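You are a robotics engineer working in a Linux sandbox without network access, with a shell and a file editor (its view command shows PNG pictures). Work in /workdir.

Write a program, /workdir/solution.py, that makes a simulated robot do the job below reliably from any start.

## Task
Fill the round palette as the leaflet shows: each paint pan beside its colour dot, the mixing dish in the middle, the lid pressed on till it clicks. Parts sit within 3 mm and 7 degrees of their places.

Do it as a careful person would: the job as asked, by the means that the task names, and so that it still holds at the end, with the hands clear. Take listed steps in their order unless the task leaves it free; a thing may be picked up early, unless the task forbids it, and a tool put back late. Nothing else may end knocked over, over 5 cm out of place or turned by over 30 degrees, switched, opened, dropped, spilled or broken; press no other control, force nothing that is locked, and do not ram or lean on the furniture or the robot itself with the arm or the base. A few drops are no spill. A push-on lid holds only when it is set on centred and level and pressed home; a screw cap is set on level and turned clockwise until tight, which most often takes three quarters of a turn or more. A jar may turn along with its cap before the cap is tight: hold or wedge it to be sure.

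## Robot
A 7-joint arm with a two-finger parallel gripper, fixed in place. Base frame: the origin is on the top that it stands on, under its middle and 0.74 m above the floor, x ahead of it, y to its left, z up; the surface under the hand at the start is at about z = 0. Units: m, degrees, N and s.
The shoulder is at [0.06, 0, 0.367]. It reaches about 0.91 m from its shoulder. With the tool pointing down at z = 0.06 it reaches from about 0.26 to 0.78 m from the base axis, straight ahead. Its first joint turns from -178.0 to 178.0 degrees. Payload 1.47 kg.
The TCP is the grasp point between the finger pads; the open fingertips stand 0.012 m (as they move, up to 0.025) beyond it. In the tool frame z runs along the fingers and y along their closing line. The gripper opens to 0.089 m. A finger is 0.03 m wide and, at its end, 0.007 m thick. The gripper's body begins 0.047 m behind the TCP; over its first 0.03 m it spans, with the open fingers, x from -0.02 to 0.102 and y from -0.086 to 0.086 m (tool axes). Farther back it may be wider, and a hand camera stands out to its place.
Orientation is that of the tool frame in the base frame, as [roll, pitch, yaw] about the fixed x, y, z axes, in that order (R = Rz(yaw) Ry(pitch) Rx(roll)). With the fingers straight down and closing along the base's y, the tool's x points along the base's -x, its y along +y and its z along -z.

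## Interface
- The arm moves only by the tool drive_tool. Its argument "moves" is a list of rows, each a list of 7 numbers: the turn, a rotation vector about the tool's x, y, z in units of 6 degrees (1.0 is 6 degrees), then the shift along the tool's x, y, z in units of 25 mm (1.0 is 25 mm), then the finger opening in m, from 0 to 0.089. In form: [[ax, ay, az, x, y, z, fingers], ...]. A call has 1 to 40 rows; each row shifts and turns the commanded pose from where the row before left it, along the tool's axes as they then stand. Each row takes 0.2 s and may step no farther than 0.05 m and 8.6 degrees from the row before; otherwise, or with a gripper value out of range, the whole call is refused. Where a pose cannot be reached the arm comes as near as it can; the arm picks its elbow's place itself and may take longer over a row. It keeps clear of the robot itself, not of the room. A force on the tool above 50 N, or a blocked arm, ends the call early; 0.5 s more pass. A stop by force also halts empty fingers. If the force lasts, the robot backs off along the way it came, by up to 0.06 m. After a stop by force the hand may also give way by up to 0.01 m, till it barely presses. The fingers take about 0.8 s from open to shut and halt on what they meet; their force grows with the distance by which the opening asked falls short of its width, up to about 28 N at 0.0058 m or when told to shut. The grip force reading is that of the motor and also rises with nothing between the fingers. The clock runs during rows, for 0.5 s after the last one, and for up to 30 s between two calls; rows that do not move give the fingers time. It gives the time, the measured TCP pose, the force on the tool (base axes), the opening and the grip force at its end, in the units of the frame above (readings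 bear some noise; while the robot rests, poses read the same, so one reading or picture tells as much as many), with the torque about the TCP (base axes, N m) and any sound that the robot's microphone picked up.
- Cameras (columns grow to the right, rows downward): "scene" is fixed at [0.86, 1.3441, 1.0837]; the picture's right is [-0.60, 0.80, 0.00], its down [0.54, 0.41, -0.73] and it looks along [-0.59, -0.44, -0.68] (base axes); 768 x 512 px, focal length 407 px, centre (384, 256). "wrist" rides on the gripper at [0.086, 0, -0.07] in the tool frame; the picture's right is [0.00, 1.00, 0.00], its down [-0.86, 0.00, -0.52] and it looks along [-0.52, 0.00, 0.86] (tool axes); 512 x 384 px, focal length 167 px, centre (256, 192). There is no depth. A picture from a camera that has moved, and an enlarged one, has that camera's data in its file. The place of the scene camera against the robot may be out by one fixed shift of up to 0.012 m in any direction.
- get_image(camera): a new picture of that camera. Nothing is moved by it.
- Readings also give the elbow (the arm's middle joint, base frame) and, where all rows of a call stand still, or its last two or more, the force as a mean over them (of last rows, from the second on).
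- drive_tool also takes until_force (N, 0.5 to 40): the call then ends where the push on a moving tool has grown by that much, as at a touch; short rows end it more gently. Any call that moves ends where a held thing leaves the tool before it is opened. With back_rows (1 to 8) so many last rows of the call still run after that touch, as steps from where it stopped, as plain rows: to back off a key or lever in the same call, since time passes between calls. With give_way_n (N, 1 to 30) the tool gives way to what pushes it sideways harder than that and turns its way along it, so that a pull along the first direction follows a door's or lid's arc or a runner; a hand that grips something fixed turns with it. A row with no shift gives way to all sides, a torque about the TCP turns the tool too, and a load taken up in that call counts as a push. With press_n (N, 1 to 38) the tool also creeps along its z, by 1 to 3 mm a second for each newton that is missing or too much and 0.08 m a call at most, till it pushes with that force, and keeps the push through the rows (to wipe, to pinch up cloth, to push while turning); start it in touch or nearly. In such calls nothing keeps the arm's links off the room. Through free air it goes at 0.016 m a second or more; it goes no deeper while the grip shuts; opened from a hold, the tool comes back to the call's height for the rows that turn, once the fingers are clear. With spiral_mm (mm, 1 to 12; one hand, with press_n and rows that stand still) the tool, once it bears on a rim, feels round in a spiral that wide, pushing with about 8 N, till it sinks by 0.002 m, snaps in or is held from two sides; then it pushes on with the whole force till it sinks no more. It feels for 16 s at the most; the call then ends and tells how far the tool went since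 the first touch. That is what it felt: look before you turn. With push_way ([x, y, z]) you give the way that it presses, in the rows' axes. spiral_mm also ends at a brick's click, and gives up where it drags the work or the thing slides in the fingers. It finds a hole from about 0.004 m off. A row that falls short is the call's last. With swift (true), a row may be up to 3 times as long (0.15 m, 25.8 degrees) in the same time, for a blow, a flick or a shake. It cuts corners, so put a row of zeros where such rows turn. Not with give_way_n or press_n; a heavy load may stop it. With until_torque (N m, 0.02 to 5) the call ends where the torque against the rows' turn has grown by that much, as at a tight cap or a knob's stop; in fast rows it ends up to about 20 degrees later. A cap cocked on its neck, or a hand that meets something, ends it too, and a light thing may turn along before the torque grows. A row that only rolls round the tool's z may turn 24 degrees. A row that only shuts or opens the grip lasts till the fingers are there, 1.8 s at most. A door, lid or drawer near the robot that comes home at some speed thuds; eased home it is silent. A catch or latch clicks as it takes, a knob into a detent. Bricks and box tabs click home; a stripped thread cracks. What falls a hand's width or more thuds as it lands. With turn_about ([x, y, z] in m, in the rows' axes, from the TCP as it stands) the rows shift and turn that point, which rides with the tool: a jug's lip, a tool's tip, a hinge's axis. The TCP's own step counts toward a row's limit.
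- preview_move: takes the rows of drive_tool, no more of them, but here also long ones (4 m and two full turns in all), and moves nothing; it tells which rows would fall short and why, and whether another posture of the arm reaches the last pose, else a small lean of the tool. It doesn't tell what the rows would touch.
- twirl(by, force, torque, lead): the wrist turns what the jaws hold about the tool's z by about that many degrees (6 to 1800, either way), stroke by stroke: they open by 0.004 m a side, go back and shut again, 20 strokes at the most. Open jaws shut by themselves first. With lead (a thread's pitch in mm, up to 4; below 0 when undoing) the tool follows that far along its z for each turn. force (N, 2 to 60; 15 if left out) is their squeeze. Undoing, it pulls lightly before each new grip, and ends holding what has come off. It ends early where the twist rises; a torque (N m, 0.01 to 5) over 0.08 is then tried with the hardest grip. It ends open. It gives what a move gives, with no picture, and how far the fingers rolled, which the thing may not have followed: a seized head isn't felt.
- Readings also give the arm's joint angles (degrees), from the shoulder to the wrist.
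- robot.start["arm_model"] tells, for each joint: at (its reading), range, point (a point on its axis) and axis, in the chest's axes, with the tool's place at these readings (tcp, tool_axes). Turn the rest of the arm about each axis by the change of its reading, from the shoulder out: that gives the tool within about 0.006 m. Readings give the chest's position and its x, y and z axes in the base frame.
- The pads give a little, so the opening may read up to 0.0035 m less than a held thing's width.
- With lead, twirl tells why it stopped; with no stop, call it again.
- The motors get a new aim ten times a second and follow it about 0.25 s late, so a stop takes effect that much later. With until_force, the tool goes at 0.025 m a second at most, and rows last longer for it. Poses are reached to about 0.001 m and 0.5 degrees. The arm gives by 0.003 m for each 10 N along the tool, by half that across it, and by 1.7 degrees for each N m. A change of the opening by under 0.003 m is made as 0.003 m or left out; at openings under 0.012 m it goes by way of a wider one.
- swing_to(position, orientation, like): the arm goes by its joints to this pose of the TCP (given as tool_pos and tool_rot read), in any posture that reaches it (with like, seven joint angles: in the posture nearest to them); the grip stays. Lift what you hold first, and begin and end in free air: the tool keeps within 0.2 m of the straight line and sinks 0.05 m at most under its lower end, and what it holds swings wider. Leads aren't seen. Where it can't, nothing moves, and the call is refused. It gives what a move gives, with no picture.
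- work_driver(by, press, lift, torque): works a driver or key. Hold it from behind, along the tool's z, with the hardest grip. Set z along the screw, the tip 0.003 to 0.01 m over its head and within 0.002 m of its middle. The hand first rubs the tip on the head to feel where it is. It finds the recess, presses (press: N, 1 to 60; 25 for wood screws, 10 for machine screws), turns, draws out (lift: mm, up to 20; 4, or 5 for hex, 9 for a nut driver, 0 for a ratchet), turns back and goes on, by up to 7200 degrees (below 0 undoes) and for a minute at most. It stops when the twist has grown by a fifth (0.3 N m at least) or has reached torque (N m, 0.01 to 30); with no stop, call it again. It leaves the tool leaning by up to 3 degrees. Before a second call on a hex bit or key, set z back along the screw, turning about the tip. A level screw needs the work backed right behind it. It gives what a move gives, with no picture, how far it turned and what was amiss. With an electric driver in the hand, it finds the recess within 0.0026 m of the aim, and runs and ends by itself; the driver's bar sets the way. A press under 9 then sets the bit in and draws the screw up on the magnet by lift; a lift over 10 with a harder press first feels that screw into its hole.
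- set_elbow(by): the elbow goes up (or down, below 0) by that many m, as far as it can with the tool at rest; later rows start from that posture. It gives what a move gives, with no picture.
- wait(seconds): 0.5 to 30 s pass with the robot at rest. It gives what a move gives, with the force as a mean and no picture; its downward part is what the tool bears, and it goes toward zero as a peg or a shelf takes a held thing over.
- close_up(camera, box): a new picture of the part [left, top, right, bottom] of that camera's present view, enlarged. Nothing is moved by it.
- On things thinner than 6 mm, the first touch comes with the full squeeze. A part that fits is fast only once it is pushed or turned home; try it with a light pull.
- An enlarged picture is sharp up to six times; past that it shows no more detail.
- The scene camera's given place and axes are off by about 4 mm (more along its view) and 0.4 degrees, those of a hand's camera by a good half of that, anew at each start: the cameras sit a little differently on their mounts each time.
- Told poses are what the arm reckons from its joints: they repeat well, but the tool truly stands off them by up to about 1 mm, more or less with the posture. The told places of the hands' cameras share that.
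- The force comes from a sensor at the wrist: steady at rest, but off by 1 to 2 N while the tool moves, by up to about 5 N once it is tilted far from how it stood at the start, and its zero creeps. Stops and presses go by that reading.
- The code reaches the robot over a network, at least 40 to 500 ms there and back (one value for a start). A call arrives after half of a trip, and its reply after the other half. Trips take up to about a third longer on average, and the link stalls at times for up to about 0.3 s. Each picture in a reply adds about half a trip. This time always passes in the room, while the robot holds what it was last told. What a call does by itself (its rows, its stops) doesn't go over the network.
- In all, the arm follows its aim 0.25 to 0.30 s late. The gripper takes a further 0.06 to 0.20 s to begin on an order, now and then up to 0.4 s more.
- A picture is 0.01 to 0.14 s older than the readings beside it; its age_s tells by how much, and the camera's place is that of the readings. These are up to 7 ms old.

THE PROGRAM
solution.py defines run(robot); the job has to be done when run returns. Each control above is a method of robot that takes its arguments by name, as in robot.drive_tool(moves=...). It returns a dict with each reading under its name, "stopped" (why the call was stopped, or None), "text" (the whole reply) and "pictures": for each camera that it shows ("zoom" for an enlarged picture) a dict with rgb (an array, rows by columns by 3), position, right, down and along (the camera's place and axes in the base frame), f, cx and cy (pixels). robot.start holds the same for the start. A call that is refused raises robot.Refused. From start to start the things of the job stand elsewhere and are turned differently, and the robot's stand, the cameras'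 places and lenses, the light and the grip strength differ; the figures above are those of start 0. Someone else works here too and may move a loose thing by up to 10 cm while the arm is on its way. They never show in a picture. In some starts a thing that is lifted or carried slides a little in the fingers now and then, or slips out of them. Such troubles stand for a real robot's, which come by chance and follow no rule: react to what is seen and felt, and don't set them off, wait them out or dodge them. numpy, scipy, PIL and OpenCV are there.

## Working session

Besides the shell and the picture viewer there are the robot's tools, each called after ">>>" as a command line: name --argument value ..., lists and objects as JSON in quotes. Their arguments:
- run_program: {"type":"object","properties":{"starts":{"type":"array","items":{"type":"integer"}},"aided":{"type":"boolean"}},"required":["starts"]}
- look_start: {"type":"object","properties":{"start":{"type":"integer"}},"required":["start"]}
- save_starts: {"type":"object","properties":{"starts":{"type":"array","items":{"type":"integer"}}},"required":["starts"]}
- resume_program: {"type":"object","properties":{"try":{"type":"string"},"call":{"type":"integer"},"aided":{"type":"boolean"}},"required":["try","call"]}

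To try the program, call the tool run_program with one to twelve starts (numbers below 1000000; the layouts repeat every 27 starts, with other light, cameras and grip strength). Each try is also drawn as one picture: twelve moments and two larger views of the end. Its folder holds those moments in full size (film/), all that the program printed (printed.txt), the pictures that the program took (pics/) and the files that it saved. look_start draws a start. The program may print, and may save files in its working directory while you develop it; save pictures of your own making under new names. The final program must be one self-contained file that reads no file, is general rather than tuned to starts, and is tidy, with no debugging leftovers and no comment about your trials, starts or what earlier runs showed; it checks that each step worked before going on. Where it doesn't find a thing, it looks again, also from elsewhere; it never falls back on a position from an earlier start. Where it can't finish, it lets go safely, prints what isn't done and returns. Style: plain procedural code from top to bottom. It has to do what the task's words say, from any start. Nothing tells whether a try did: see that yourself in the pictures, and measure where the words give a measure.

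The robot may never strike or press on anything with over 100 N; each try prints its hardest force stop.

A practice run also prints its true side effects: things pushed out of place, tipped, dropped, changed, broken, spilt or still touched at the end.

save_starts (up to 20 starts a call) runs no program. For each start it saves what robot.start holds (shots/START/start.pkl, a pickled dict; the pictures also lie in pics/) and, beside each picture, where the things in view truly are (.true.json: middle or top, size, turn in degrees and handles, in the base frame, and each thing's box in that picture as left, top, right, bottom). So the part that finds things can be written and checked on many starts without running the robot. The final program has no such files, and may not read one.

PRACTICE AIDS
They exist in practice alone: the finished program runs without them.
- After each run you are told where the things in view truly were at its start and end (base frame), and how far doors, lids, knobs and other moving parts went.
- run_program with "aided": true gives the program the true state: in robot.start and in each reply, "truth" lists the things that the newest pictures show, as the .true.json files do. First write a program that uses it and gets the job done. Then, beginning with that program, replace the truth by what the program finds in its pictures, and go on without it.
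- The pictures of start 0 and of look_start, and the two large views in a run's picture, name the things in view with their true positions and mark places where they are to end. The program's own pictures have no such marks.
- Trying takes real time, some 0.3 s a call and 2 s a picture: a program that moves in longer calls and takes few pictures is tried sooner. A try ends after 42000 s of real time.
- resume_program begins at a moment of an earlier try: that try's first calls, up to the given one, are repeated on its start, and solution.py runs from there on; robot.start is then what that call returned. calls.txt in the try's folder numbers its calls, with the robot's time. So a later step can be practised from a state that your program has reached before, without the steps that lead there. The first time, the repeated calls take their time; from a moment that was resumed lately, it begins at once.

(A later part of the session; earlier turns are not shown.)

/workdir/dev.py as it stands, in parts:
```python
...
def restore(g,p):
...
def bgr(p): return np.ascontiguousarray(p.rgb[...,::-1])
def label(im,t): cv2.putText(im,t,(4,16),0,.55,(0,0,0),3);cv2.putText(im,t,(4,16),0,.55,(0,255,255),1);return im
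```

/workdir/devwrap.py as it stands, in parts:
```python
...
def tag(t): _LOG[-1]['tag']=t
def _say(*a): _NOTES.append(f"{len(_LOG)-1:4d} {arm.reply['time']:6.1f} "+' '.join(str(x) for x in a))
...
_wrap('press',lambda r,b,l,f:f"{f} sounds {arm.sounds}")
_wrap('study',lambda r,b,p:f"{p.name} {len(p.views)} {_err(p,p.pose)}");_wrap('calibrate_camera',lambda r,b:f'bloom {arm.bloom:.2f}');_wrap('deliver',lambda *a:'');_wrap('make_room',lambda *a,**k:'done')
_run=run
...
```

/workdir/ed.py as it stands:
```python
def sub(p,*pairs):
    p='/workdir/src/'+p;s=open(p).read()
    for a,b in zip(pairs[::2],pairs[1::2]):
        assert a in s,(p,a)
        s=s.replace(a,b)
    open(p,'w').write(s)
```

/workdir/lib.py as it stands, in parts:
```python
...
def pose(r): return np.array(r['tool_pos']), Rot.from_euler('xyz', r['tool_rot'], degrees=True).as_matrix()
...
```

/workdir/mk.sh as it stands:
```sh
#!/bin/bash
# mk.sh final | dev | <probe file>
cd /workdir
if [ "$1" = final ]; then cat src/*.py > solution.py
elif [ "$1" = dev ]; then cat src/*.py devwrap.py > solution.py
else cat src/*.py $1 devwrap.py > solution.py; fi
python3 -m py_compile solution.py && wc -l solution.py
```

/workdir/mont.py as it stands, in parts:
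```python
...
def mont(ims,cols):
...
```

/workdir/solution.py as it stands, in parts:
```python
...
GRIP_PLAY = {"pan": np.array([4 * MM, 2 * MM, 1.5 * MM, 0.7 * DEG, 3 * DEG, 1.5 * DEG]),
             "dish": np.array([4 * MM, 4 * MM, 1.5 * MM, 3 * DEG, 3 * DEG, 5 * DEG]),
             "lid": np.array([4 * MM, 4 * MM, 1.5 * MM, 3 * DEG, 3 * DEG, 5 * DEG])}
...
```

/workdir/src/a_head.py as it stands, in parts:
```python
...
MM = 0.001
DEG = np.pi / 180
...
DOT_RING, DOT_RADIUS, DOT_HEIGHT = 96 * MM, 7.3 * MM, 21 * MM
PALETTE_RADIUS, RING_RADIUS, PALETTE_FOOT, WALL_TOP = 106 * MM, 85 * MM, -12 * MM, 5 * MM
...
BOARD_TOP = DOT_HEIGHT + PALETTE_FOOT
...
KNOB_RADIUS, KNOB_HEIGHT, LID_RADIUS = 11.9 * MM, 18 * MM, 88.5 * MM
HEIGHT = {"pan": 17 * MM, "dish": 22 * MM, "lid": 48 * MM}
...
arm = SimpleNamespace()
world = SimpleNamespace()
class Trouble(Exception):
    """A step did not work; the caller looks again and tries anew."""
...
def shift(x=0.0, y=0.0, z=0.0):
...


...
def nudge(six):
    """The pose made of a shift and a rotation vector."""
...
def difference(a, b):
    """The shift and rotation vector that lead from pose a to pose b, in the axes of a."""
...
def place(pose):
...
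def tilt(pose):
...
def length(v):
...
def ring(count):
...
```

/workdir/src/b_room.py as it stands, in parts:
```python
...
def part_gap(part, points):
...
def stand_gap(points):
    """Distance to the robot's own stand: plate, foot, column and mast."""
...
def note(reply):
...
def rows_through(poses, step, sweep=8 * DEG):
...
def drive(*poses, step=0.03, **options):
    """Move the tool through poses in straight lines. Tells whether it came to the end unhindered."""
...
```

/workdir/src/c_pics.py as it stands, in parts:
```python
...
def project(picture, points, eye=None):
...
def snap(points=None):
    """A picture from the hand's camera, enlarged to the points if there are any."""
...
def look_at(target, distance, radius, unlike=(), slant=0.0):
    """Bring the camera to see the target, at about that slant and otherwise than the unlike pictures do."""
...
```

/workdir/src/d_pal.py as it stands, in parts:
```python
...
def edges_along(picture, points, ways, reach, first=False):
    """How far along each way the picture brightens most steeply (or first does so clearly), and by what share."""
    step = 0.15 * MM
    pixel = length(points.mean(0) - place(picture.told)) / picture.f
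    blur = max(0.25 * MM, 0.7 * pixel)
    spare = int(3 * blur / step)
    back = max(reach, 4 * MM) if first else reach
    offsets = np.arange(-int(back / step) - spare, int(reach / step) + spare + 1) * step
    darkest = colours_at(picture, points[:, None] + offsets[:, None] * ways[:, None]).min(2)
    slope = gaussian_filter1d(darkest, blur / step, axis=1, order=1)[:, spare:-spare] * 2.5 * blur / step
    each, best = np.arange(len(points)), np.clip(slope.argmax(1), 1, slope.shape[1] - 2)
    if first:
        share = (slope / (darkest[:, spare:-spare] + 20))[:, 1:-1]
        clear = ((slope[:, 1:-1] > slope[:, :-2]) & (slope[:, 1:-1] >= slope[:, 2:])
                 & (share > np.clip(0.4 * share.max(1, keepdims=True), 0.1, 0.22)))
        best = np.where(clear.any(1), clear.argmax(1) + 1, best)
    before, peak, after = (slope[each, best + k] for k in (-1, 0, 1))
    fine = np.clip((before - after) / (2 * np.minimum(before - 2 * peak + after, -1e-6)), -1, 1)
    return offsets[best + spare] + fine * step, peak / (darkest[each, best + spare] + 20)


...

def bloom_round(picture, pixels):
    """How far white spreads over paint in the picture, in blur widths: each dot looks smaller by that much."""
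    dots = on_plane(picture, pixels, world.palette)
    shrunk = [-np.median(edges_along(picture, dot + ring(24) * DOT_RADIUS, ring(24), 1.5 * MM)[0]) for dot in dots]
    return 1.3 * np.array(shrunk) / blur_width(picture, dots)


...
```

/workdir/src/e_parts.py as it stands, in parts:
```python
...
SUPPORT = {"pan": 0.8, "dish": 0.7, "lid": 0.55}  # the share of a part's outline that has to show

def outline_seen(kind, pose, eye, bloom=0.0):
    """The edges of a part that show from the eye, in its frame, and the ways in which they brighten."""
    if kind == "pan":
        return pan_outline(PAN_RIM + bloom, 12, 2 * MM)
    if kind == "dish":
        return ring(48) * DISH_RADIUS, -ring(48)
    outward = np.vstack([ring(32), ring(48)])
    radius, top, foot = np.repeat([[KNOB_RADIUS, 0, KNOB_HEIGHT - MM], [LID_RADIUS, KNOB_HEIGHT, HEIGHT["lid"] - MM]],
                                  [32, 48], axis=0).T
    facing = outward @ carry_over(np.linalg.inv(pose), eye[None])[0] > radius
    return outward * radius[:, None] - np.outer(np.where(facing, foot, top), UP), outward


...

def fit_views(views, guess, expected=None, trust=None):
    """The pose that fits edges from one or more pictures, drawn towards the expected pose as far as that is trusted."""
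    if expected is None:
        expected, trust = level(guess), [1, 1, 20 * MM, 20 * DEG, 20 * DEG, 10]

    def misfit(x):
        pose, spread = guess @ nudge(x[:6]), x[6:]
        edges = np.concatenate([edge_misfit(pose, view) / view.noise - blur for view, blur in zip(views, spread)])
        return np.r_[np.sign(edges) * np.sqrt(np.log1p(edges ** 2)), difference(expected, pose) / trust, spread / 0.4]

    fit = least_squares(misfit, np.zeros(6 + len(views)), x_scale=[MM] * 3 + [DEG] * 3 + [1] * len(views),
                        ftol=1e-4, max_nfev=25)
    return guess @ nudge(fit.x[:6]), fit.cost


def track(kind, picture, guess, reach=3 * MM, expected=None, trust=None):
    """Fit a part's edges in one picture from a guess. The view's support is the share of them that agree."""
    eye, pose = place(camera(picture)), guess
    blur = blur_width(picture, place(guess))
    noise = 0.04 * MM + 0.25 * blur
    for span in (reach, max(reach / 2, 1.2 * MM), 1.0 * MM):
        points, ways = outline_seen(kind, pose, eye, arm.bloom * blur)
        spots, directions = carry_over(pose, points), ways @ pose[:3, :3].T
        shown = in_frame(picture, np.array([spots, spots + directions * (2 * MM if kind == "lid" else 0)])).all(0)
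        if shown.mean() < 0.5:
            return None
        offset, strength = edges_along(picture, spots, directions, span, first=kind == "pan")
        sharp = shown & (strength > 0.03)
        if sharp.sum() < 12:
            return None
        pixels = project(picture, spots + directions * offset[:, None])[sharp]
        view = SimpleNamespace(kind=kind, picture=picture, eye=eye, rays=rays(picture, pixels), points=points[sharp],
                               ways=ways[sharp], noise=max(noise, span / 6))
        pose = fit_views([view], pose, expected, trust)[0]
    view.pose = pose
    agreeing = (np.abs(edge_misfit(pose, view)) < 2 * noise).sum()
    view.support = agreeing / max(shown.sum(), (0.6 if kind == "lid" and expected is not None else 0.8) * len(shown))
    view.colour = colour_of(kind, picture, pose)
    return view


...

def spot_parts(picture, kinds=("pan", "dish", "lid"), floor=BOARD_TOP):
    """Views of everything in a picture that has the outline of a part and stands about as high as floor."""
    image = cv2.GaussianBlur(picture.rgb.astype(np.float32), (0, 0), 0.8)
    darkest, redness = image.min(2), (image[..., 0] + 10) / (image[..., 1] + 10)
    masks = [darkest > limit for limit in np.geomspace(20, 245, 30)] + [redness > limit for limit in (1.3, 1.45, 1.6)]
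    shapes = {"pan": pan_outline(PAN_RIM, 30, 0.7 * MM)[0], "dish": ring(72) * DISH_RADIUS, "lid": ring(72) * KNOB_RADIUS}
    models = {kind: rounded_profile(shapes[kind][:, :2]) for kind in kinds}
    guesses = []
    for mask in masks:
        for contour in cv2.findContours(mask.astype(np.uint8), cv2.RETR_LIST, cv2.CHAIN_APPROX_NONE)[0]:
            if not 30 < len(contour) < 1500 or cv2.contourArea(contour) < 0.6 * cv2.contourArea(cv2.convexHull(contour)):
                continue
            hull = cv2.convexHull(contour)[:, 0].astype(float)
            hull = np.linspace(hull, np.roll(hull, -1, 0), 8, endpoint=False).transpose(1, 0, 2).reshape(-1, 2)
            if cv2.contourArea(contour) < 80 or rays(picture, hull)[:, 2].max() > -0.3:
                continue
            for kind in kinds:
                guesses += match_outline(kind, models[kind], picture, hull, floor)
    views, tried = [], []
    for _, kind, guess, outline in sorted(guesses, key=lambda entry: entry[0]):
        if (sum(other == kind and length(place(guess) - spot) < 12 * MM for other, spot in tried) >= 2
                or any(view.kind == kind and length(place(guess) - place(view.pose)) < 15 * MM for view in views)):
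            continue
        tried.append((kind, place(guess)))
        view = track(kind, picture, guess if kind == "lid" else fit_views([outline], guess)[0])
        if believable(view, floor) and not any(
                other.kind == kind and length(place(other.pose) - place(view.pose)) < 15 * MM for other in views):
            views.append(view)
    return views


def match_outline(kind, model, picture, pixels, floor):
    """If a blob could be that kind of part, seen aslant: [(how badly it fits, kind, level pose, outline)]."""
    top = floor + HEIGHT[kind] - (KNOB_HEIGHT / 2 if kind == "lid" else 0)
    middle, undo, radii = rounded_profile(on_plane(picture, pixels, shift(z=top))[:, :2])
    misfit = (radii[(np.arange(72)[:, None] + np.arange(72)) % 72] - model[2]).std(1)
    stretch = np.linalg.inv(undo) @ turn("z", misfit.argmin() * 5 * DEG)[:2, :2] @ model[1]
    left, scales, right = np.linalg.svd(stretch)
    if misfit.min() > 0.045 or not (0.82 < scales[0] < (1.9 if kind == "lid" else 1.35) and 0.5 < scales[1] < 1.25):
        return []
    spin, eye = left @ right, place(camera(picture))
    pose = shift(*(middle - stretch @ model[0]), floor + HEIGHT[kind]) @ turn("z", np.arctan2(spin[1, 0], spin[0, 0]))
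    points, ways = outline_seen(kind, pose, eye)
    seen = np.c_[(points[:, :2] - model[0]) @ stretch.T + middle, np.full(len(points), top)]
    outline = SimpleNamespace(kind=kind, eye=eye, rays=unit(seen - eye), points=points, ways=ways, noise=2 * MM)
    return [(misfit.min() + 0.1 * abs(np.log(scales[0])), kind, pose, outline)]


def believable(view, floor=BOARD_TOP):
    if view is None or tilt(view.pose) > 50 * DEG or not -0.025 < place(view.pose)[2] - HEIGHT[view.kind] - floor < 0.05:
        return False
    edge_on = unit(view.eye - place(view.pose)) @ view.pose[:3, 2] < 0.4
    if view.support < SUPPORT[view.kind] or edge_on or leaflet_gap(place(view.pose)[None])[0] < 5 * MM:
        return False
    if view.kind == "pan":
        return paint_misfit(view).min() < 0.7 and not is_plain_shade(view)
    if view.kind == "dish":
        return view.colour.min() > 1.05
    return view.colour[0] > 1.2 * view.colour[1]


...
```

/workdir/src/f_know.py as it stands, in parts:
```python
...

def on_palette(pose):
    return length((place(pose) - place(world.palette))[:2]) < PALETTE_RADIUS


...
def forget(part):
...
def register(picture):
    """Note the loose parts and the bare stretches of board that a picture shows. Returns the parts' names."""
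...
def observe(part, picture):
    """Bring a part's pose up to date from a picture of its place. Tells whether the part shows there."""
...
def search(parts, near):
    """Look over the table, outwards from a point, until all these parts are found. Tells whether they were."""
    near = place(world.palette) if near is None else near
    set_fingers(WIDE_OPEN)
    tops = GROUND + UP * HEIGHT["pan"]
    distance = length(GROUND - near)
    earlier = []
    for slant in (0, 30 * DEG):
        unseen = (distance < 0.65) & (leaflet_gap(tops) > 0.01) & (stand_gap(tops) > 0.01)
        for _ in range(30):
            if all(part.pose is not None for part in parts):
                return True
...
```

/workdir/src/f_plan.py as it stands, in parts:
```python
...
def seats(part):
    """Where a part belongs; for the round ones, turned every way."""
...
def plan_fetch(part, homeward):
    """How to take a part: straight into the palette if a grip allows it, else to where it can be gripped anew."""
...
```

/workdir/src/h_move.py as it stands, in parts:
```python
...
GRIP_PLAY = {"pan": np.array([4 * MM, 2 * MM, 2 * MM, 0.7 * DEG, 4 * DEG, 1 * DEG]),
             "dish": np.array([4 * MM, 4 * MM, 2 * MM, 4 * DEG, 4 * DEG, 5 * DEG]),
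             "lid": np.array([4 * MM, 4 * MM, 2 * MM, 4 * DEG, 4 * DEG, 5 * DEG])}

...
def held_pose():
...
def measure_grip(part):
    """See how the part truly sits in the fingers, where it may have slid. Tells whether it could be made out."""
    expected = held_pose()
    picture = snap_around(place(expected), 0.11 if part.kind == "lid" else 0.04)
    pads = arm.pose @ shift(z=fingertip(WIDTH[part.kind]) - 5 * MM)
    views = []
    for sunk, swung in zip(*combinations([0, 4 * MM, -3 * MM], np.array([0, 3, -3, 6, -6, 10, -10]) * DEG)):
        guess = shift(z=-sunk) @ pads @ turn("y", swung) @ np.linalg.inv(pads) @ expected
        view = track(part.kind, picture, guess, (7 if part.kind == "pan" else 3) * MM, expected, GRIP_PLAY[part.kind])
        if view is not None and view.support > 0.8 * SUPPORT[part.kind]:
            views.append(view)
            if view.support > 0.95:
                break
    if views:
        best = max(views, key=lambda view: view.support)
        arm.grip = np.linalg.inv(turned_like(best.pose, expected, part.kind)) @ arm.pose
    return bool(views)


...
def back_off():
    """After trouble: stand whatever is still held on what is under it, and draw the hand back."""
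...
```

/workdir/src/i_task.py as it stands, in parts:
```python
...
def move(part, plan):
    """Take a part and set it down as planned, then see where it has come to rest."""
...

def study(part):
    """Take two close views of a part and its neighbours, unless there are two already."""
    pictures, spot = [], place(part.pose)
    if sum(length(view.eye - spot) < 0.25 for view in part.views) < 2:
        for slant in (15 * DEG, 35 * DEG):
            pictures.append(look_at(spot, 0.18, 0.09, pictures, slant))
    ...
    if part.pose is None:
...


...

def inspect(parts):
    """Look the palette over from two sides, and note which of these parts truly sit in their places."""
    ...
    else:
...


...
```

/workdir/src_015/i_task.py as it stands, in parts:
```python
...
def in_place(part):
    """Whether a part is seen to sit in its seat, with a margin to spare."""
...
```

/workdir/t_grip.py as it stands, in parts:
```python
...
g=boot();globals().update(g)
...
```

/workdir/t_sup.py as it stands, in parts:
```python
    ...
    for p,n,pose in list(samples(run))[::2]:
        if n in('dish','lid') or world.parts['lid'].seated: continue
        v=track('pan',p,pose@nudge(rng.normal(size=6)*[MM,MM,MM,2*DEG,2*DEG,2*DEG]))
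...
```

```bash
cd /workdir && sed -i "s/or world.parts\['lid'\].seated/or p.state['world'].parts['lid'].seated/" t_sup.py && python3 t_sup.py 016_start{63,70,74,77}; sed -i 's/back = max(reach, 4 \* MM) if first/back = max(reach, 0 * MM) if first/' src/d_pal.py; python3 t_sup.py 016_start{63,70,74,77}; sed -i 's/back = max(reach, 0 \* MM) if first/back = max(reach, 4 * MM) if first/' src/d_pal.py
```

```text
016_start63 62 miss near 0.02 far 0.00 grey 0.20 near |z| 50/95 [1.4 2.4] tilt [0.5 1.7]
016_start70 81 miss near 0.00 far 0.00 grey 0.00 near |z| 50/95 [0.7 1.6] tilt [0.6 1.4]
016_start74 66 miss near 0.00 far 0.00 grey 0.00 near |z| 50/95 [0.6 2. ] tilt [0.6 1.5]
016_start77 73 miss near 0.04 far 0.00 grey 0.00 near |z| 50/95 [0.8 1.7] tilt [0.7 2. ]
016_start63 62 miss near 0.02 far 0.00 grey 0.20 near |z| 50/95 [1.4 2.5] tilt [0.5 2.2]
016_start70 81 miss near 0.00 far 0.00 grey 0.00 near |z| 50/95 [0.6 1.7] tilt [0.6 1.5]
016_start74 66 miss near 0.00 far 0.00 grey 0.00 near |z| 50/95 [0.6 2. ] tilt [0.6 1.5]
016_start77 73 miss near 0.04 far 0.00 grey 0.00 near |z| 50/95 [0.9 7.7] tilt [0.8 5.9]
```

```bash
cd /workdir && python3 - <<'E'
from ed import sub
sub('e_parts.py','''def outline_seen(kind, pose, eye, bloom=0.0):
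    """The edges of a part that show from the eye, in its frame, and the ways in which they brighten."""''',
'''def outline_seen(kind, pose, eye, bloom=0.0, knob_only=False):
    """The edges of a part that show from the eye, in its frame, and the ways in which they brighten."""''',
'''    outward = np.vstack([ring(32), ring(48)])
    radius, top, foot = np.repeat([[KNOB_RADIUS, 0, KNOB_HEIGHT - MM], [LID_RADIUS, KNOB_HEIGHT, HEIGHT["lid"] - MM]],
                                  [32, 48], axis=0).T
''','''    counts = [32, 0 if knob_only else 48]
    outward = np.vstack([ring(32), ring(48)])[:sum(counts)]
    radius, top, foot = np.repeat([[KNOB_RADIUS, 0, KNOB_HEIGHT - MM], [LID_RADIUS, KNOB_HEIGHT, HEIGHT["lid"] - MM]],
                                  counts, axis=0).T
''',
'expected=None, trust=None):\n    """Fit a part','expected=None, trust=None, knob_only=False):\n    """Fit a part',
'arm.bloom * blur)','arm.bloom * blur, knob_only)',
'''    view.colour = colour_of''','''    view.support *= 0.7 if knob_only else 1
    view.colour = colour_of''',
'''        if believable(view, floor) and not any(
''','''        if kind == "lid" and not believable(view) and on_palette(guess, LID_RADIUS):
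            view = track(kind, picture, guess, knob_only=True)
        if believable(view) and not any(
''',
'''def spot_parts(picture, kinds=("pan", "dish", "lid"), floor=BOARD_TOP):
    """Views of everything in a picture that has the outline of a part and stands about as high as floor."""''',
'''def spot_parts(picture):
    """Views of everything in a picture that has the outline of a part."""''',
'for kind in kinds}','for kind in shapes}','for kind in kinds:','for kind in shapes:','picture, hull, floor)','picture, hull)',
'picture, pixels, floor):','picture, pixels):','top = floor + HEIGHT','top = BOARD_TOP + HEIGHT','floor + HEIGHT[kind])','BOARD_TOP + HEIGHT[kind])',
'def believable(view, floor=BOARD_TOP):','def believable(view):','not -0.025 < place(view.pose)[2] - HEIGHT[view.kind] - floor < 0.05','not -0.016 < place(view.pose)[2] - HEIGHT[view.kind] < 0.06',
'(1.9 if kind == "lid" else 1.35)','(2.1 if kind == "lid" else 1.4)')
sub('f_know.py','''def on_palette(pose):
    return length((place(pose) - place(world.palette))[:2]) < PALETTE_RADIUS
''','''def on_palette(pose, radius=0.0):
    return length((place(pose) - place(world.palette))[:2]) < PALETTE_RADIUS + radius
''','''    near = place(world.palette) if near is None else near
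''','')
s=open('/workdir/src/i_task.py').read()
a=s.index('def study(part):');b=s.index('def inspect(parts):')
s=s[:a]+'''def study(part, spot, distance, slants):
    """Look at a spot from several sides until a part has shown twice; it is forgotten if it does not show at all."""
    pictures, shown = [], 0
    for slant in slants:
        pictures.append(look_at(spot, distance, distance * 0.6, pictures, slant * DEG))
        shown += part.name in register(pictures[-1]) or part.pose is not None and observe(part, pictures[-1])
        if shown == 2:
            return
    if not shown:
        forget(part)


def find(part):
    """Look for a part where it was last seen, then all over the table. Tells whether it was found."""
    spot = place(world.palette)
    if part.last_seen is not None:
        spot = np.r_[part.last_seen[:2], DOT_HEIGHT]
        study(part, spot, 0.24, (10, 30, 30, 20))
    return search([part], spot)


def make_sure_of(part):
    """Get two close views of a part, unless there are two already."""
    if sum(length(view.eye - place(part.pose)) < 0.25 for view in part.views) < 2:
        study(part, place(part.pose), 0.17, (15, 35, 25))
    if part.pose is None:
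        raise Trouble("it is not where it was")
    part.seated = in_place(part)


def make_room(part):
    """With no way to move a part, clear away what stands next to it or to its seat. Tells whether there is such a thing."""
    spots = place(np.array([part.pose, seats(part)[0]]))
    gaps = {other.name: part_gap(other, spots[:1] if other.seated else spots).min()
            for other in world.parts.values() if other is not part and other.pose is not None}
    for name in sorted(gaps, key=lambda name: gaps[name] + world.parts[name].seated):
        other = world.parts[name]
        if gaps[name] < 0.07:
            make_sure_of(other)
            plan = plan_fetch(other, homeward=other.kind == "pan" and not other.seated)
            if plan is not None:
                move(other, plan)
                return True
    return False


def bring_home(part):
    """Keep at a part until it sits in its place, or until nothing more can be tried."""
    for _ in range(12):
        try:
            if part.pose is None and not find(part):
                print(f"{part.name}: it is nowhere to be seen")
                return
            plain = tilt(part.pose) < DEG and stand_gap(place(part.pose)) > 0.08 and not on_palette(part.pose)
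            plan = plan_fetch(part, homeward=True) if plain else None
            if plan is None:
                make_sure_of(part)
                plan = None if part.seated else plan_fetch(part, homeward=True)
            if plan is not None:
                move(part, plan)
            elif not part.seated and not make_room(part):
                print(f"{part.name}: there is no way to take it")
                return
        except Trouble as trouble:
            print(f"{part.name}: {trouble}")
            back_off()
        if part.seated:
            return


'''+s[b:]
open('/workdir/src/i_task.py','w').write(s)
E
sed -i "s/_wrap('study',lambda r,b,p:/_wrap('study',lambda r,b,p,*a:/" devwrap.py
cat > t_hand4.py <<'E'
from t_grip import *
rng=np.random.default_rng(0);ims=[]
for run in sys.argv[1:]:
    for p in pictures(g,run):
        k=p.state['load']
        if k not in('dish','lid') or not p.tag.startswith('measure_grip'): continue
        restore(g,p);g['snap_around']=lambda *a:p;t=p.T[{'dish':'mixing dish','lid':'clear palette lid'}[k]];out=''
        for j in range(3):
            pads=shift(z=.02);d=rng.uniform(-1,1,6)*[2*MM,0,5*MM,0,7*DEG,0]*(j>0)
            arm.grip=p.state['grip']@pads@nudge(d)@np.linalg.inv(pads);ok=measure_grip(world.parts[k]);pose=held_pose()
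            e=(place(pose@shift(z=-HEIGHT[k]/2))-t['centre'])/MM
            out+=f" | {ok} {e.round(1)} {tilt(pose)/DEG:.1f}/{t['tilt']}"
        v=track(k,p,pose,3*MM,pose,GRIP_PLAY[k]);print(run[4:],k,round(v.support,2),out)
E
python3 t_hand4.py 016_start{56,63,66,70,74,77} 015_start{36,43,47}
```

```text
start56 dish 0.67  | True [ 2.7  0.6 -4. ] 10.0/0 | True [ 2.7  0.6 -4.1] 10.2/0 | True [ 1.  -1.5  0.9] 8.4/0
start56 lid 0.69  | True [1.1 0.9 0.3] 2.0/0 | True [ 1.5  0.5 -0.3] 0.7/0 | True [1.6 0.6 0.1] 1.4/0
start63 dish 0.8  | True [ 0.   0.1 -0.3] 0.3/1 | True [ 0.2  0.1 -0.2] 1.3/1 | True [-0.3 -0.1 -0.2] 4.6/1
start63 lid 0.59  | True [-0.7  0.2 -1.1] 1.0/1 | True [-0.7  0.2 -1.1] 1.0/1 | True [-0.6  0.3 -1.3] 0.7/1
start66 dish 0.62  | True [-0.5  0.9 -2.1] 5.6/1 | True [0.6 0.2 0.4] 1.2/1 | True [ 0.4  0.9 -1. ] 3.9/1
start66 lid 0.59  | True [ 0.3  0.2 -0.2] 1.8/0 | True [0.  0.  0.9] 4.7/0 | True [ 0.2 -0.   0.4] 3.6/0
start70 dish 0.72  | True [-0.7  0.2 -0.3] 0.7/0 | True [-0.6  0.2 -0.1] 0.5/0 | True [-0.6  0.1  0. ] 0.4/0
start70 lid 0.58  | True [-0.1  0.6 -0. ] 0.4/0 | True [ 0.   0.6 -0.1] 0.3/0 | True [ 0.   0.6 -0.1] 0.3/0
start74 dish 0.67  | True [-1.9 -0.3 -1.9] 4.8/0 | True [-2.7  0.3 -3.5] 9.5/0 | True [-2.4  0.1 -2.9] 9.1/0
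start74 lid 0.63  | True [-0.1  0.5 -0. ] 0.7/1 | True [ 0.1  0.6 -0.3] 0.4/1 | True [-0.2  0.5  0. ] 0.7/1
start77 dish 0.65  | True [-0.7 -0.8 -0.9] 1.3/1 | True [-0.7 -0.6 -0.6] 1.0/1 | True [-0.8 -0.4 -0.2] 1.2/1
start77 lid 0.63  | True [-1.4 -0.5 -1.1] 1.0/1 | True [-1.1  0.2 -2. ] 0.2/1 | True [-1.2  0.5 -2.2] 0.2/1
start36 dish 0.8  | True [1.1 1.7 0.7] 8.2/9 | True [1.1 1.7 0.8] 8.4/9 | True [1.1 1.7 0.7] 8.2/9
start36 dish 0.78  | True [0.9 3.6 0.4] 6.6/16 | True [0.9 3.7 0.7] 7.0/16 | True [0.9 3.6 0.2] 6.3/16
start36 dish 0.83  | True [ 1.1  2.9 -0. ] 7.3/16 | True [1.1 2.9 0.1] 7.4/16 | True [ 1.1  2.9 -0. ] 7.2/16
start36 dish 0.65  | True [ 1.7  3.6 -2. ] 2.4/18 | True [1.2 3.  0.1] 1.6/18 | True [1.2 2.9 0.1] 2.0/18
start36 dish 0.65  | True [ 1.   1.4 -0.8] 1.9/0 | True [-1.2  2.5 -5.1] 12.3/0 | True [-1.5  2.1 -5.6] 11.4/0
start36 lid 0.63  | True [ 0.8  0.7 -0.8] 1.4/0 | True [ 0.8  0.7 -0.8] 1.4/0 | True [ 0.8  0.7 -0.8] 1.4/0
start43 dish 0.69  | True [ 0.7 -1.1 -0. ] 0.9/0 | True [ 0.7 -1.1  0. ] 0.8/0 | True [ 0.6 -1.  -0.1] 1.0/0
start43 lid 0.69  | True [-0.1 -0.7 -1.5] 0.2/0 | True [-0.3 -0.4 -1.1] 0.3/0 | True [-0.3 -0.5 -1.2] 0.3/0
start47 dish 0.67  | True [-2.9  1.6 -3.2] 11.4/0 | True [-1.3  0.4 -0.1] 3.9/0 | True [-2.6  1.4 -2.7] 10.8/0
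start47 lid 0.62  | True [ 0.1 -0.   0.6] 1.2/0 | True [ 0.1 -0.   0.6] 1.2/0 | True [ 0.1 -0.   0.5] 1.1/0
```

```bash
cd /workdir && cat > t_dish.py <<'E'
from t_grip import *
ims=[]
for run in sys.argv[1:]:
    for p in pictures(g,run):
        k=p.state['load']
        if k!='dish' or not p.tag.startswith('measure_grip'): continue
        restore(g,p);t=p.T['mixing dish'];im=bgr(p)
        ex=arm.pose@np.linalg.inv(p.state['grip'])
        v=track('dish',p,ex,3*MM,ex,GRIP_PLAY['dish'])
        for u,w in project(p,v.eye+v.rays): cv2.circle(im,(int(u+.5),int(w+.5)),1,(0,0,255),-1)
        ims.append(label(im,f"{run[4:]} {p.i} tilt {t['tilt']}"))
cv2.imwrite('m1.png',mont(ims[:9],3))
E
python3 t_dish.py 016_start{56,66,74,63} 015_start{47,36}
```

```text
(no output)
```

View /workdir/m1.png

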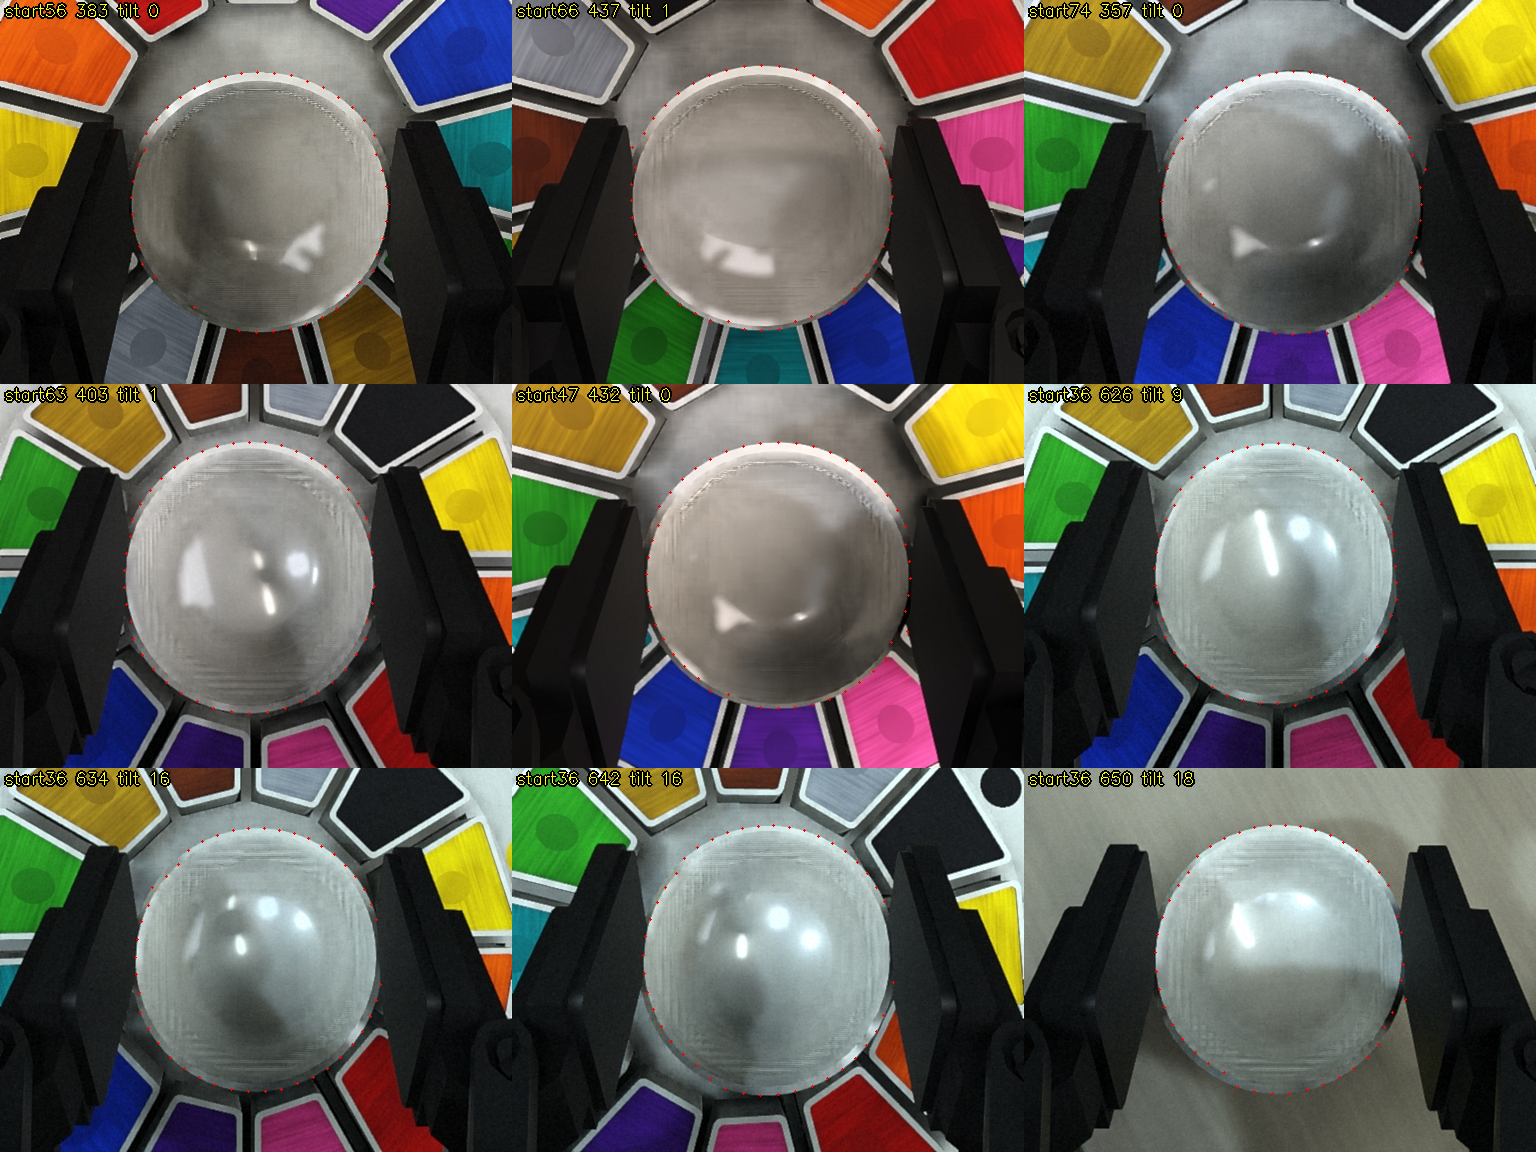

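```bash
cd /workdir && python3 - <<'E'
from ed import sub
sub('h_move.py','"dish": np.array([4 * MM, 4 * MM, 2 * MM, 4 * DEG, 4 * DEG, 5 * DEG])','"dish": np.array([4 * MM, 4 * MM, 2 * MM, 0.7 * DEG, 0.7 * DEG, 5 * DEG])',
'"lid": np.array([4 * MM, 4 * MM, 2 * MM, 4 * DEG, 4 * DEG, 5 * DEG])','"lid": np.array([4 * MM, 4 * MM, 2 * MM, 3 * DEG, 3 * DEG, 5 * DEG])',
'key=lambda view: view.support)\n        arm.grip','key=lambda view: view.support - length(difference(expected, view.pose)[3:5]))\n        arm.grip',
'view.support > 0.8 * SUPPORT','view.support > 0.75 * SUPPORT')
E
python3 t_hand4.py 016_start{56,63,66,70,74,77} 015_start{43,47} | cut -c1-130
cat > probe_drop.py <<'E'

import sys as _s
_rng=np.random.default_rng(int(abs(hash(str(np.random.default_rng().random())))%10**6));_dropped={}
_carry=carry
def carry(way,**options):
    p=arm.load
    if _s._getframe(1).f_code.co_name=='deliver' and len(way)>3 and _dropped.get(p.name,0)<(1 if p.kind=='pan' else 2) and _rng.random()<(.6 if p.kind=='pan' else .9):
        rows=rows_through(way,.03)[:40];k=max(1,int(len(rows)*_rng.uniform(.35,1.0) if p.kind!='lid' else len(rows)*_rng.uniform(.55,1.0)))
        rows=rows[:k+1]
        for r in rows[max(k-2,0):]: r[6]=arm.opening+.02
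        _dropped[p.name]=_dropped.get(p.name,0)+1
        note(arm.robot.drive_tool(moves=rows));arm.aim=arm.pose;drive(arm.aim);snap()
        t=_TRUTH[{'dish':'mixing dish','lid':'clear palette lid'}.get(p.name,p.name+' paint pan')]
        _say('DROP',p.name,t['centre'],'tilt',t['tilt'],'from palette',round(length((np.array(t['centre'])-place(world.palette))[:2])*1000))
        raise Trouble('x')
    return _carry(way,**options)
def print(*a,_p=print):
    if not str(a[0]).endswith(': x'): _p(*a)
E
./mk.sh probe_drop.py
```

```text
start56 dish 0.56  | True [ 0.5  0.4 -2.3] 0.5/0 | True [ 1.6 -0.4 -2. ] 4.5/0 | True [1.2 0.2 3.5] 5.8/0
start56 lid 0.69  | True [1.5 0.6 0.1] 1.4/0 | True [1.3 0.8 0.6] 2.8/0 | True [1.6 0.6 0.1] 1.4/0
start63 dish 0.77  | True [ 0.1  0.1 -0.2] 0.2/1 | True [0.3 0.2 0.1] 3.7/1 | True [-0.3 -0.2 -0.2] 5.0/1
start63 lid 0.59  | True [-0.7  0.2 -1.1] 1.0/1 | True [-0.7  0.2 -1.1] 1.0/1 | True [-0.6  0.2 -1.3] 0.7/1
start66 dish 0.58  | True [ 0.4  0.3 -1.8] 1.1/1 | True [0.5 0.1 0.3] 1.2/1 | True [2.3 0.  3.5] 4.3/1
start66 lid 0.49  | True [ 0.3  0.2 -0.2] 1.7/0 | True [ 0.3 -0.3 -0.4] 1.6/0 | True [ 0.5 -0.4 -0.9] 1.0/0
start70 dish 0.7  | True [-0.6  0.1 -0.1] 0.3/0 | True [-1.1  0.8 -1.6] 3.6/0 | True [-0.2 -0.6  1.5] 2.4/0
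start70 lid 0.6  | True [-0.1  0.6 -0. ] 0.4/0 | True [ 0.   0.6 -0.1] 0.3/0 | True [ 0.   0.6 -0.1] 0.3/0
start74 dish 0.65  | True [-0.4 -0.5  0.9] 0.4/0 | True [-0.2 -1.2  0.8] 2.4/0 | True [-0.1 -0.6  1.7] 0.7/0
start74 lid 0.63  | True [ 0.2  0.6 -0.4] 0.4/1 | True [ 0.1  0.6 -0.3] 0.4/1 | True [-0.2  0.5 -0. ] 0.7/1
start77 dish 0.54  | True [-0.7 -0.6 -0.6] 0.8/1 | True [-0.9  0.1  0.7] 2.2/1 | True [-2.6  2.1  6. ] 6.4/1
start77 lid 0.63  | True [-1.4 -0.5 -1.1] 1.0/1 | True [-1.1  0.2 -2. ] 0.2/1 | True [-1.2  0.5 -2.3] 0.3/1
start43 dish 0.69  | True [ 0.7 -1.2  0.2] 0.4/0 | True [ 0.7 -1.4  0.8] 0.4/0 | True [ 0.7 -1.2  0.3] 0.3/0
start43 lid 0.69  | True [-0.1 -0.7 -1.5] 0.2/0 | True [-0.3  0.1  0.4] 4.0/0 | True [-0.1 -0.7 -1.6] 0.2/0
start47 dish 0.6  | True [-0.6  0.8  1.2] 0.7/0 | True [-1.9  1.1 -1.4] 4.4/0 | True [-0.4  0.7  1.8] 0.8/0
start47 lid 0.62  | True [-0.1  0.6 -0.7] 0.4/0 | True [-0.   0.6 -0.6] 0.4/0 | True [0.  0.1 0.3] 1.0/0
1700 solution.py
```

>>> run_program --starts '[28,30,34,41]' --aided true

```text
start 28: the program ran to its end; ended at 8527 s after 4925 calls; force stops 0; side effects: none; picture: runs/017_start28/film.png
truly, at the start (base frame, m): yellow paint pan middle [0.538, -0.189, 0.018], turned 54.0 degrees; orange paint pan middle [0.117, -0.201, 0.018], turned -7.0 degrees; red paint pan middle [0.62, -0.277, 0.018], turned -102.0 degrees; pink paint pan middle [0.649, -0.135, 0.018], turned -41.0 degrees; purple paint pan middle [0.283, -0.147, 0.018], turned -89.0 degrees; blue paint pan middle [0.485, -0.34, 0.018], turned -55.0 degrees; teal paint pan middle [0.513, 0.01, 0.009], turned -178.0 degrees; green paint pan middle [0.04, -0.188, 0.018], turned 160.0 degrees; gold paint pan middle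 [0.51, -0.268, 0.018], turned 68.0 degrees; brown paint pan middle [0.699, -0.281, 0.018], turned -148.0 degrees; grey paint pan middle [-0.025, -0.188, 0.018], turned 172.0 degrees; black paint pan middle [0.575, -0.363, 0.018], turned -165.0 degrees; mixing dish middle [0.692, -0.363, 0.02], turned 157.0 degrees; clear palette lid middle [0.075, -0.343, 0.033], turned 180.0 degrees; leaflet middle [0.304, -0.584, 0.133], turned -179.0 degrees; round palette middle [0.33, -0.298, 0.018], turned -180.0 degrees
truly, at the end (base frame, m): yellow paint pan middle [0.536, -0.357, 0.022], turned -106.0 degrees; orange paint pan middle [0.302, -0.35, 0.029], turned 150.0 degrees; red paint pan middle [0.279, -0.329, 0.029], turned 120.0 degrees; pink paint pan middle [0.587, -0.299, 0.018], turned -124.0 degrees; purple paint pan middle [0.28, -0.27, 0.029], turned 60.0 degrees; blue paint pan middle [0.301, -0.247, 0.029], turned 30.0 degrees; teal paint pan middle [0.331, -0.239, 0.029], turned 0.0 degrees; green paint pan middle [0.401, -0.331, 0.035], turned -171.0 degrees; gold paint pan middle [0.381, -0.269, 0.029], turned -60.0 degrees; brown paint pan middle [0.541, -0.179, 0.018], turned -92.0 degrees; grey paint pan middle [0.641, -0.18, 0.018], turned -151.0 degrees; black paint pan middle [0.359, -0.35, 0.029], turned -150.0 degrees; mixing dish middle [0.692, -0.363, 0.02], turned 157.0 degrees; clear palette lid middle [0.075, -0.343, 0.033], turned 180.0 degrees; round palette middle [0.331, -0.299, 0.018], turned 180.0 degrees; palette board middle [0.33, -0.298, 0.005], turned 180.0 degrees
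truly, parts that move: window handle turns from 0 (shut) to 90 (open) degrees: 0 at the start, 0 to 0 on the way, 0 at the end
yellow: it is nowhere to be seen
pink: it is nowhere to be seen
green: it is nowhere to be seen
yellow: it is nowhere to be seen
pink: it is nowhere to be seen
green: it is nowhere to be seen
brown: it has slipped out of the fingers
brown: it is not where it was set down
brown: it is not where it was set down
grey: it is not where it was set down
grey: it is not where it was set down
grey: it has slipped out of the fingers
yellow: it is nowhere to be seen
pink: it is nowhere to be seen
green: it is nowhere to be seen
brown: it has slipped out of the fingers
brown: it is not where it was set down
brown: it is not where it was set down
brown: it is not where it was set down
brown: it has slipped out of the fingers
grey: the fingers meet something
grey: it is not where it was set down
Not done: the lid is not pressed on; not in place: yellow, pink, green, brown, grey, dish, lid.
calls 4926 pics 1412 robot time 8527.1 real 5752

start 30: the program ran to its end; ended at 4298 s after 2785 calls; force stops 0; side effects: none; picture: runs/017_start30/film.png
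truly, at the start (base frame, m): yellow paint pan middle [0.366, 0.054, 0.018], turned -178.0 degrees; red paint pan middle [0.445, 0.077, 0.018], turned 18.0 degrees; pink paint pan middle [0.531, 0.228, 0.014], turned -31.0 degrees; purple paint pan middle [0.124, -0.161, 0.018], turned 150.0 degrees; blue paint pan middle [0.544, -0.072, 0.018], turned -56.0 degrees; teal paint pan middle [0.391, 0.168, 0.018], turned -150.0 degrees; green paint pan middle [0.02, -0.246, 0.018], turned -155.0 degrees; gold paint pan middle [0.408, -0.014, 0.018], turned -180.0 degrees; brown paint pan middle [0.581, 0.13, 0.018], turned 109.0 degrees; grey paint pan middle [-0.026, -0.292, 0.018], turned -143.0 degrees; black paint pan middle [0.522, 0.008, 0.018], turned -120.0 degrees; mixing dish middle [0.639, -0.028, 0.018], turned -91.0 degrees; clear palette lid middle [0.154, -0.331, 0.033], turned -135.0 degrees; leaflet middle [0.497, -0.313, 0.133], turned -135.0 degrees; round palette middle [0.303, -0.119, 0.018], turned -135.0 degrees; palette board middle [0.303, -0.119, 0.005], turned -135.0 degrees
truly, at the end (base frame, m): yellow paint pan middle [0.345, -0.16, 0.029], turned -135.0 degrees; orange paint pan middle [0.323, -0.263, 0.027], turned -126.0 degrees; red paint pan middle [0.287, -0.176, 0.029], turned 165.0 degrees; pink paint pan middle [0.261, -0.16, 0.029], turned 135.0 degrees; purple paint pan middle [0.246, -0.134, 0.029], turned 105.0 degrees; blue paint pan middle [0.245, -0.103, 0.029], turned 75.0 degrees; teal paint pan middle [0.261, -0.077, 0.029], turned 45.0 degrees; green paint pan middle [0.342, -0.232, 0.018], turned 95.0 degrees; gold paint pan middle [0.317, -0.062, 0.029], turned -15.0 degrees; brown paint pan middle [0.471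, -0.06, 0.018], turned -62.0 degrees; grey paint pan middle [0.36, -0.103, 0.029], turned -75.0 degrees; black paint pan middle [0.36, -0.135, 0.029], turned -105.0 degrees; mixing dish middle [0.639, -0.028, 0.017], turned -91.0 degrees; clear palette lid middle [0.154, -0.331, 0.033], turned -135.0 degrees; round palette middle [0.303, -0.119, 0.018], turned -135.0 degrees; palette board middle [0.303, -0.119, 0.005], turned -135.0 degrees
truly, parts that move: window handle turns from 0 (shut) to 90 (open) degrees: 0 at the start, 0 to 0 on the way, 0 at the end
orange: it is nowhere to be seen
green: the arm would fall short
green: it is nowhere to be seen
brown: it is nowhere to be seen
orange: it is nowhere to be seen
green: it is nowhere to be seen
brown: it is nowhere to be seen
orange: it is nowhere to be seen
green: it is nowhere to be seen
brown: it is nowhere to be seen
Not done: the lid is not pressed on; not in place: orange, green, brown, dish, lid.
calls 2786 pics 679 robot time 4297.6 real 2553

start 34: the program ran to its end; ended at 1996 s after 1152 calls; force stops 0; side effects: none; picture: runs/017_start34/film.png
truly, at the start (base frame, m): yellow paint pan middle [0.487, 0.213, 0.018], turned -123.0 degrees; orange paint pan middle [0.207, -0.059, 0.018], turned -155.0 degrees; red paint pan middle [0.626, 0.201, 0.018], turned 36.0 degrees; pink paint pan middle [0.577, 0.39, 0.018], turned -149.0 degrees; purple paint pan middle [0.255, 0.076, 0.015], turned -175.0 degrees; blue paint pan middle [0.672, 0.074, 0.018], turned 44.0 degrees; teal paint pan middle [0.518, 0.337, 0.016], turned 128.0 degrees; green paint pan middle [0.161, -0.105, 0.018], turned -155.0 degrees; gold paint pan middle [0.54, 0.181, 0.018], turned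 40.0 degrees; brown paint pan middle [0.691, 0.327, 0.018], turned 166.0 degrees; grey paint pan middle [0.115, -0.151, 0.018], turned -143.0 degrees; black paint pan middle [0.663, 0.15, 0.018], turned -120.0 degrees; mixing dish middle [0.713, 0.23, 0.02], turned 117.0 degrees; clear palette lid middle [0.296, -0.19, 0.033], turned -135.0 degrees; round palette middle [0.444, 0.023, 0.018], turned -135.0 degrees; palette board middle [0.444, 0.023, 0.005], turned -135.0 degrees
truly, at the end (base frame, m): yellow paint pan middle [0.487, -0.019, 0.029], turned -135.0 degrees; orange paint pan middle [0.459, -0.035, 0.029], turned -165.0 degrees; red paint pan middle [0.429, -0.034, 0.029], turned 165.0 degrees; pink paint pan middle [0.402, -0.019, 0.029], turned 135.0 degrees; purple paint pan middle [0.387, 0.007, 0.029], turned 105.0 degrees; blue paint pan middle [0.582, 0.043, 0.022], turned 84.0 degrees; teal paint pan middle [0.403, 0.065, 0.029], turned 45.0 degrees; green paint pan middle [0.429, 0.08, 0.029], turned 14.0 degrees; gold paint pan middle [0.459, 0.079, 0.029], turned -15.0 degrees; brown paint pan middle [0.486, 0.064, 0.029], turned -45.0 degrees; grey paint pan middle [0.501, 0.037, 0.029], turned -75.0 degrees; black paint pan middle [0.501, 0.007, 0.029], turned -105.0 degrees; mixing dish middle [0.713, 0.23, 0.02], turned 117.0 degrees; clear palette lid middle [0.296, -0.19, 0.033], turned -135.0 degrees; round palette middle [0.444, 0.023, 0.018], turned -135.0 degrees; palette board middle [0.444, 0.023, 0.005], turned -135.0 degrees
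truly, parts that move: window handle turns from 0 (shut) to 90 (open) degrees: 0 at the start, 0 to 0 on the way, 0 at the end
blue: it is nowhere to be seen
blue: it is nowhere to be seen
blue: it is nowhere to be seen
Not done: the lid is not pressed on; not in place: blue, dish, lid.
calls 1153 pics 344 robot time 1995.4 real 1269

start 41: the program ran to its end; ended at 4182 s after 2599 calls; force stops 0; side effects: none; picture: runs/017_start41/film.png
truly, at the start (base frame, m): yellow paint pan middle [0.512, 0.212, 0.018], turned -150.0 degrees; orange paint pan middle [0.207, -0.059, 0.018], turned -155.0 degrees; red paint pan middle [0.603, 0.21, 0.018], turned -130.0 degrees; pink paint pan middle [0.62, 0.428, 0.013], turned 180.0 degrees; purple paint pan middle [0.246, 0.035, 0.018], turned -120.0 degrees; blue paint pan middle [0.607, 0.126, 0.018], turned -99.0 degrees; teal paint pan middle [0.548, 0.305, 0.018], turned -96.0 degrees; green paint pan middle [0.161, -0.105, 0.018], turned -155.0 degrees; gold paint pan middle [0.547, 0.153, 0.018], turned -130.0 degrees; brown paint pan middle [0.692, 0.294, 0.018], turned -143.0 degrees; grey paint pan middle [0.115, -0.151, 0.018], turned -143.0 degrees; black paint pan middle [0.7, 0.127, 0.018], turned -55.0 degrees; mixing dish middle [0.74, 0.217, 0.02], turned -35.0 degrees; clear palette lid middle [0.296, -0.19, 0.033], turned -135.0 degrees; round palette middle [0.444, 0.023, 0.018], turned -135.0 degrees; leaflet middle [0.66, -0.16, 0.133], turned -136.0 degrees
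truly, at the end (base frame, m): yellow paint pan middle [0.485, -0.019, 0.029], turned -135.0 degrees; orange paint pan middle [0.459, -0.035, 0.029], turned -165.0 degrees; red paint pan middle [0.541, -0.06, 0.018], turned -23.0 degrees; pink paint pan middle [0.403, -0.02, 0.029], turned 135.0 degrees; purple paint pan middle [0.387, 0.007, 0.029], turned 105.0 degrees; blue paint pan middle [0.631, 0.108, 0.018], turned 109.0 degrees; teal paint pan middle [0.403, 0.065, 0.029], turned 45.0 degrees; green paint pan middle [0.289, 0.049, 0.022], turned -105.0 degrees; gold paint pan middle [0.46, 0.079, 0.029], turned -15.0 degrees; brown paint pan middle [0.485, 0.064, 0.029], turned -45.0 degrees; grey paint pan middle [0.501, 0.038, 0.029], turned -75.0 degrees; black paint pan middle [0.502, 0.008, 0.029], turned -105.0 degrees; mixing dish middle [0.74, 0.217, 0.02], turned -35.0 degrees; clear palette lid middle [0.296, -0.19, 0.033], turned -135.0 degrees; round palette middle [0.444, 0.022, 0.018], turned -135.0 degrees; palette board middle [0.444, 0.023, 0.005], turned -135.0 degrees
truly, parts that move: window handle turns from 0 (shut) to 90 (open) degrees: 0 at the start, 0 to 0 on the way, 0 at the end
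red: it is nowhere to be seen
blue: it is nowhere to be seen
teal: the fingers do not close on it
teal: it is not where it was
green: it is nowhere to be seen
red: it is nowhere to be seen
blue: it is nowhere to be seen
green: it is not where it was
green: it is not where it was
green: it is nowhere to be seen
red: it is nowhere to be seen
blue: it is nowhere to be seen
green: it is not where it was
green: it is not where it was
green: it is nowhere to be seen
Not done: the lid is not pressed on; not in place: red, blue, green, dish, lid.
calls 2600 pics 734 robot time 4182.0 real 2546
```

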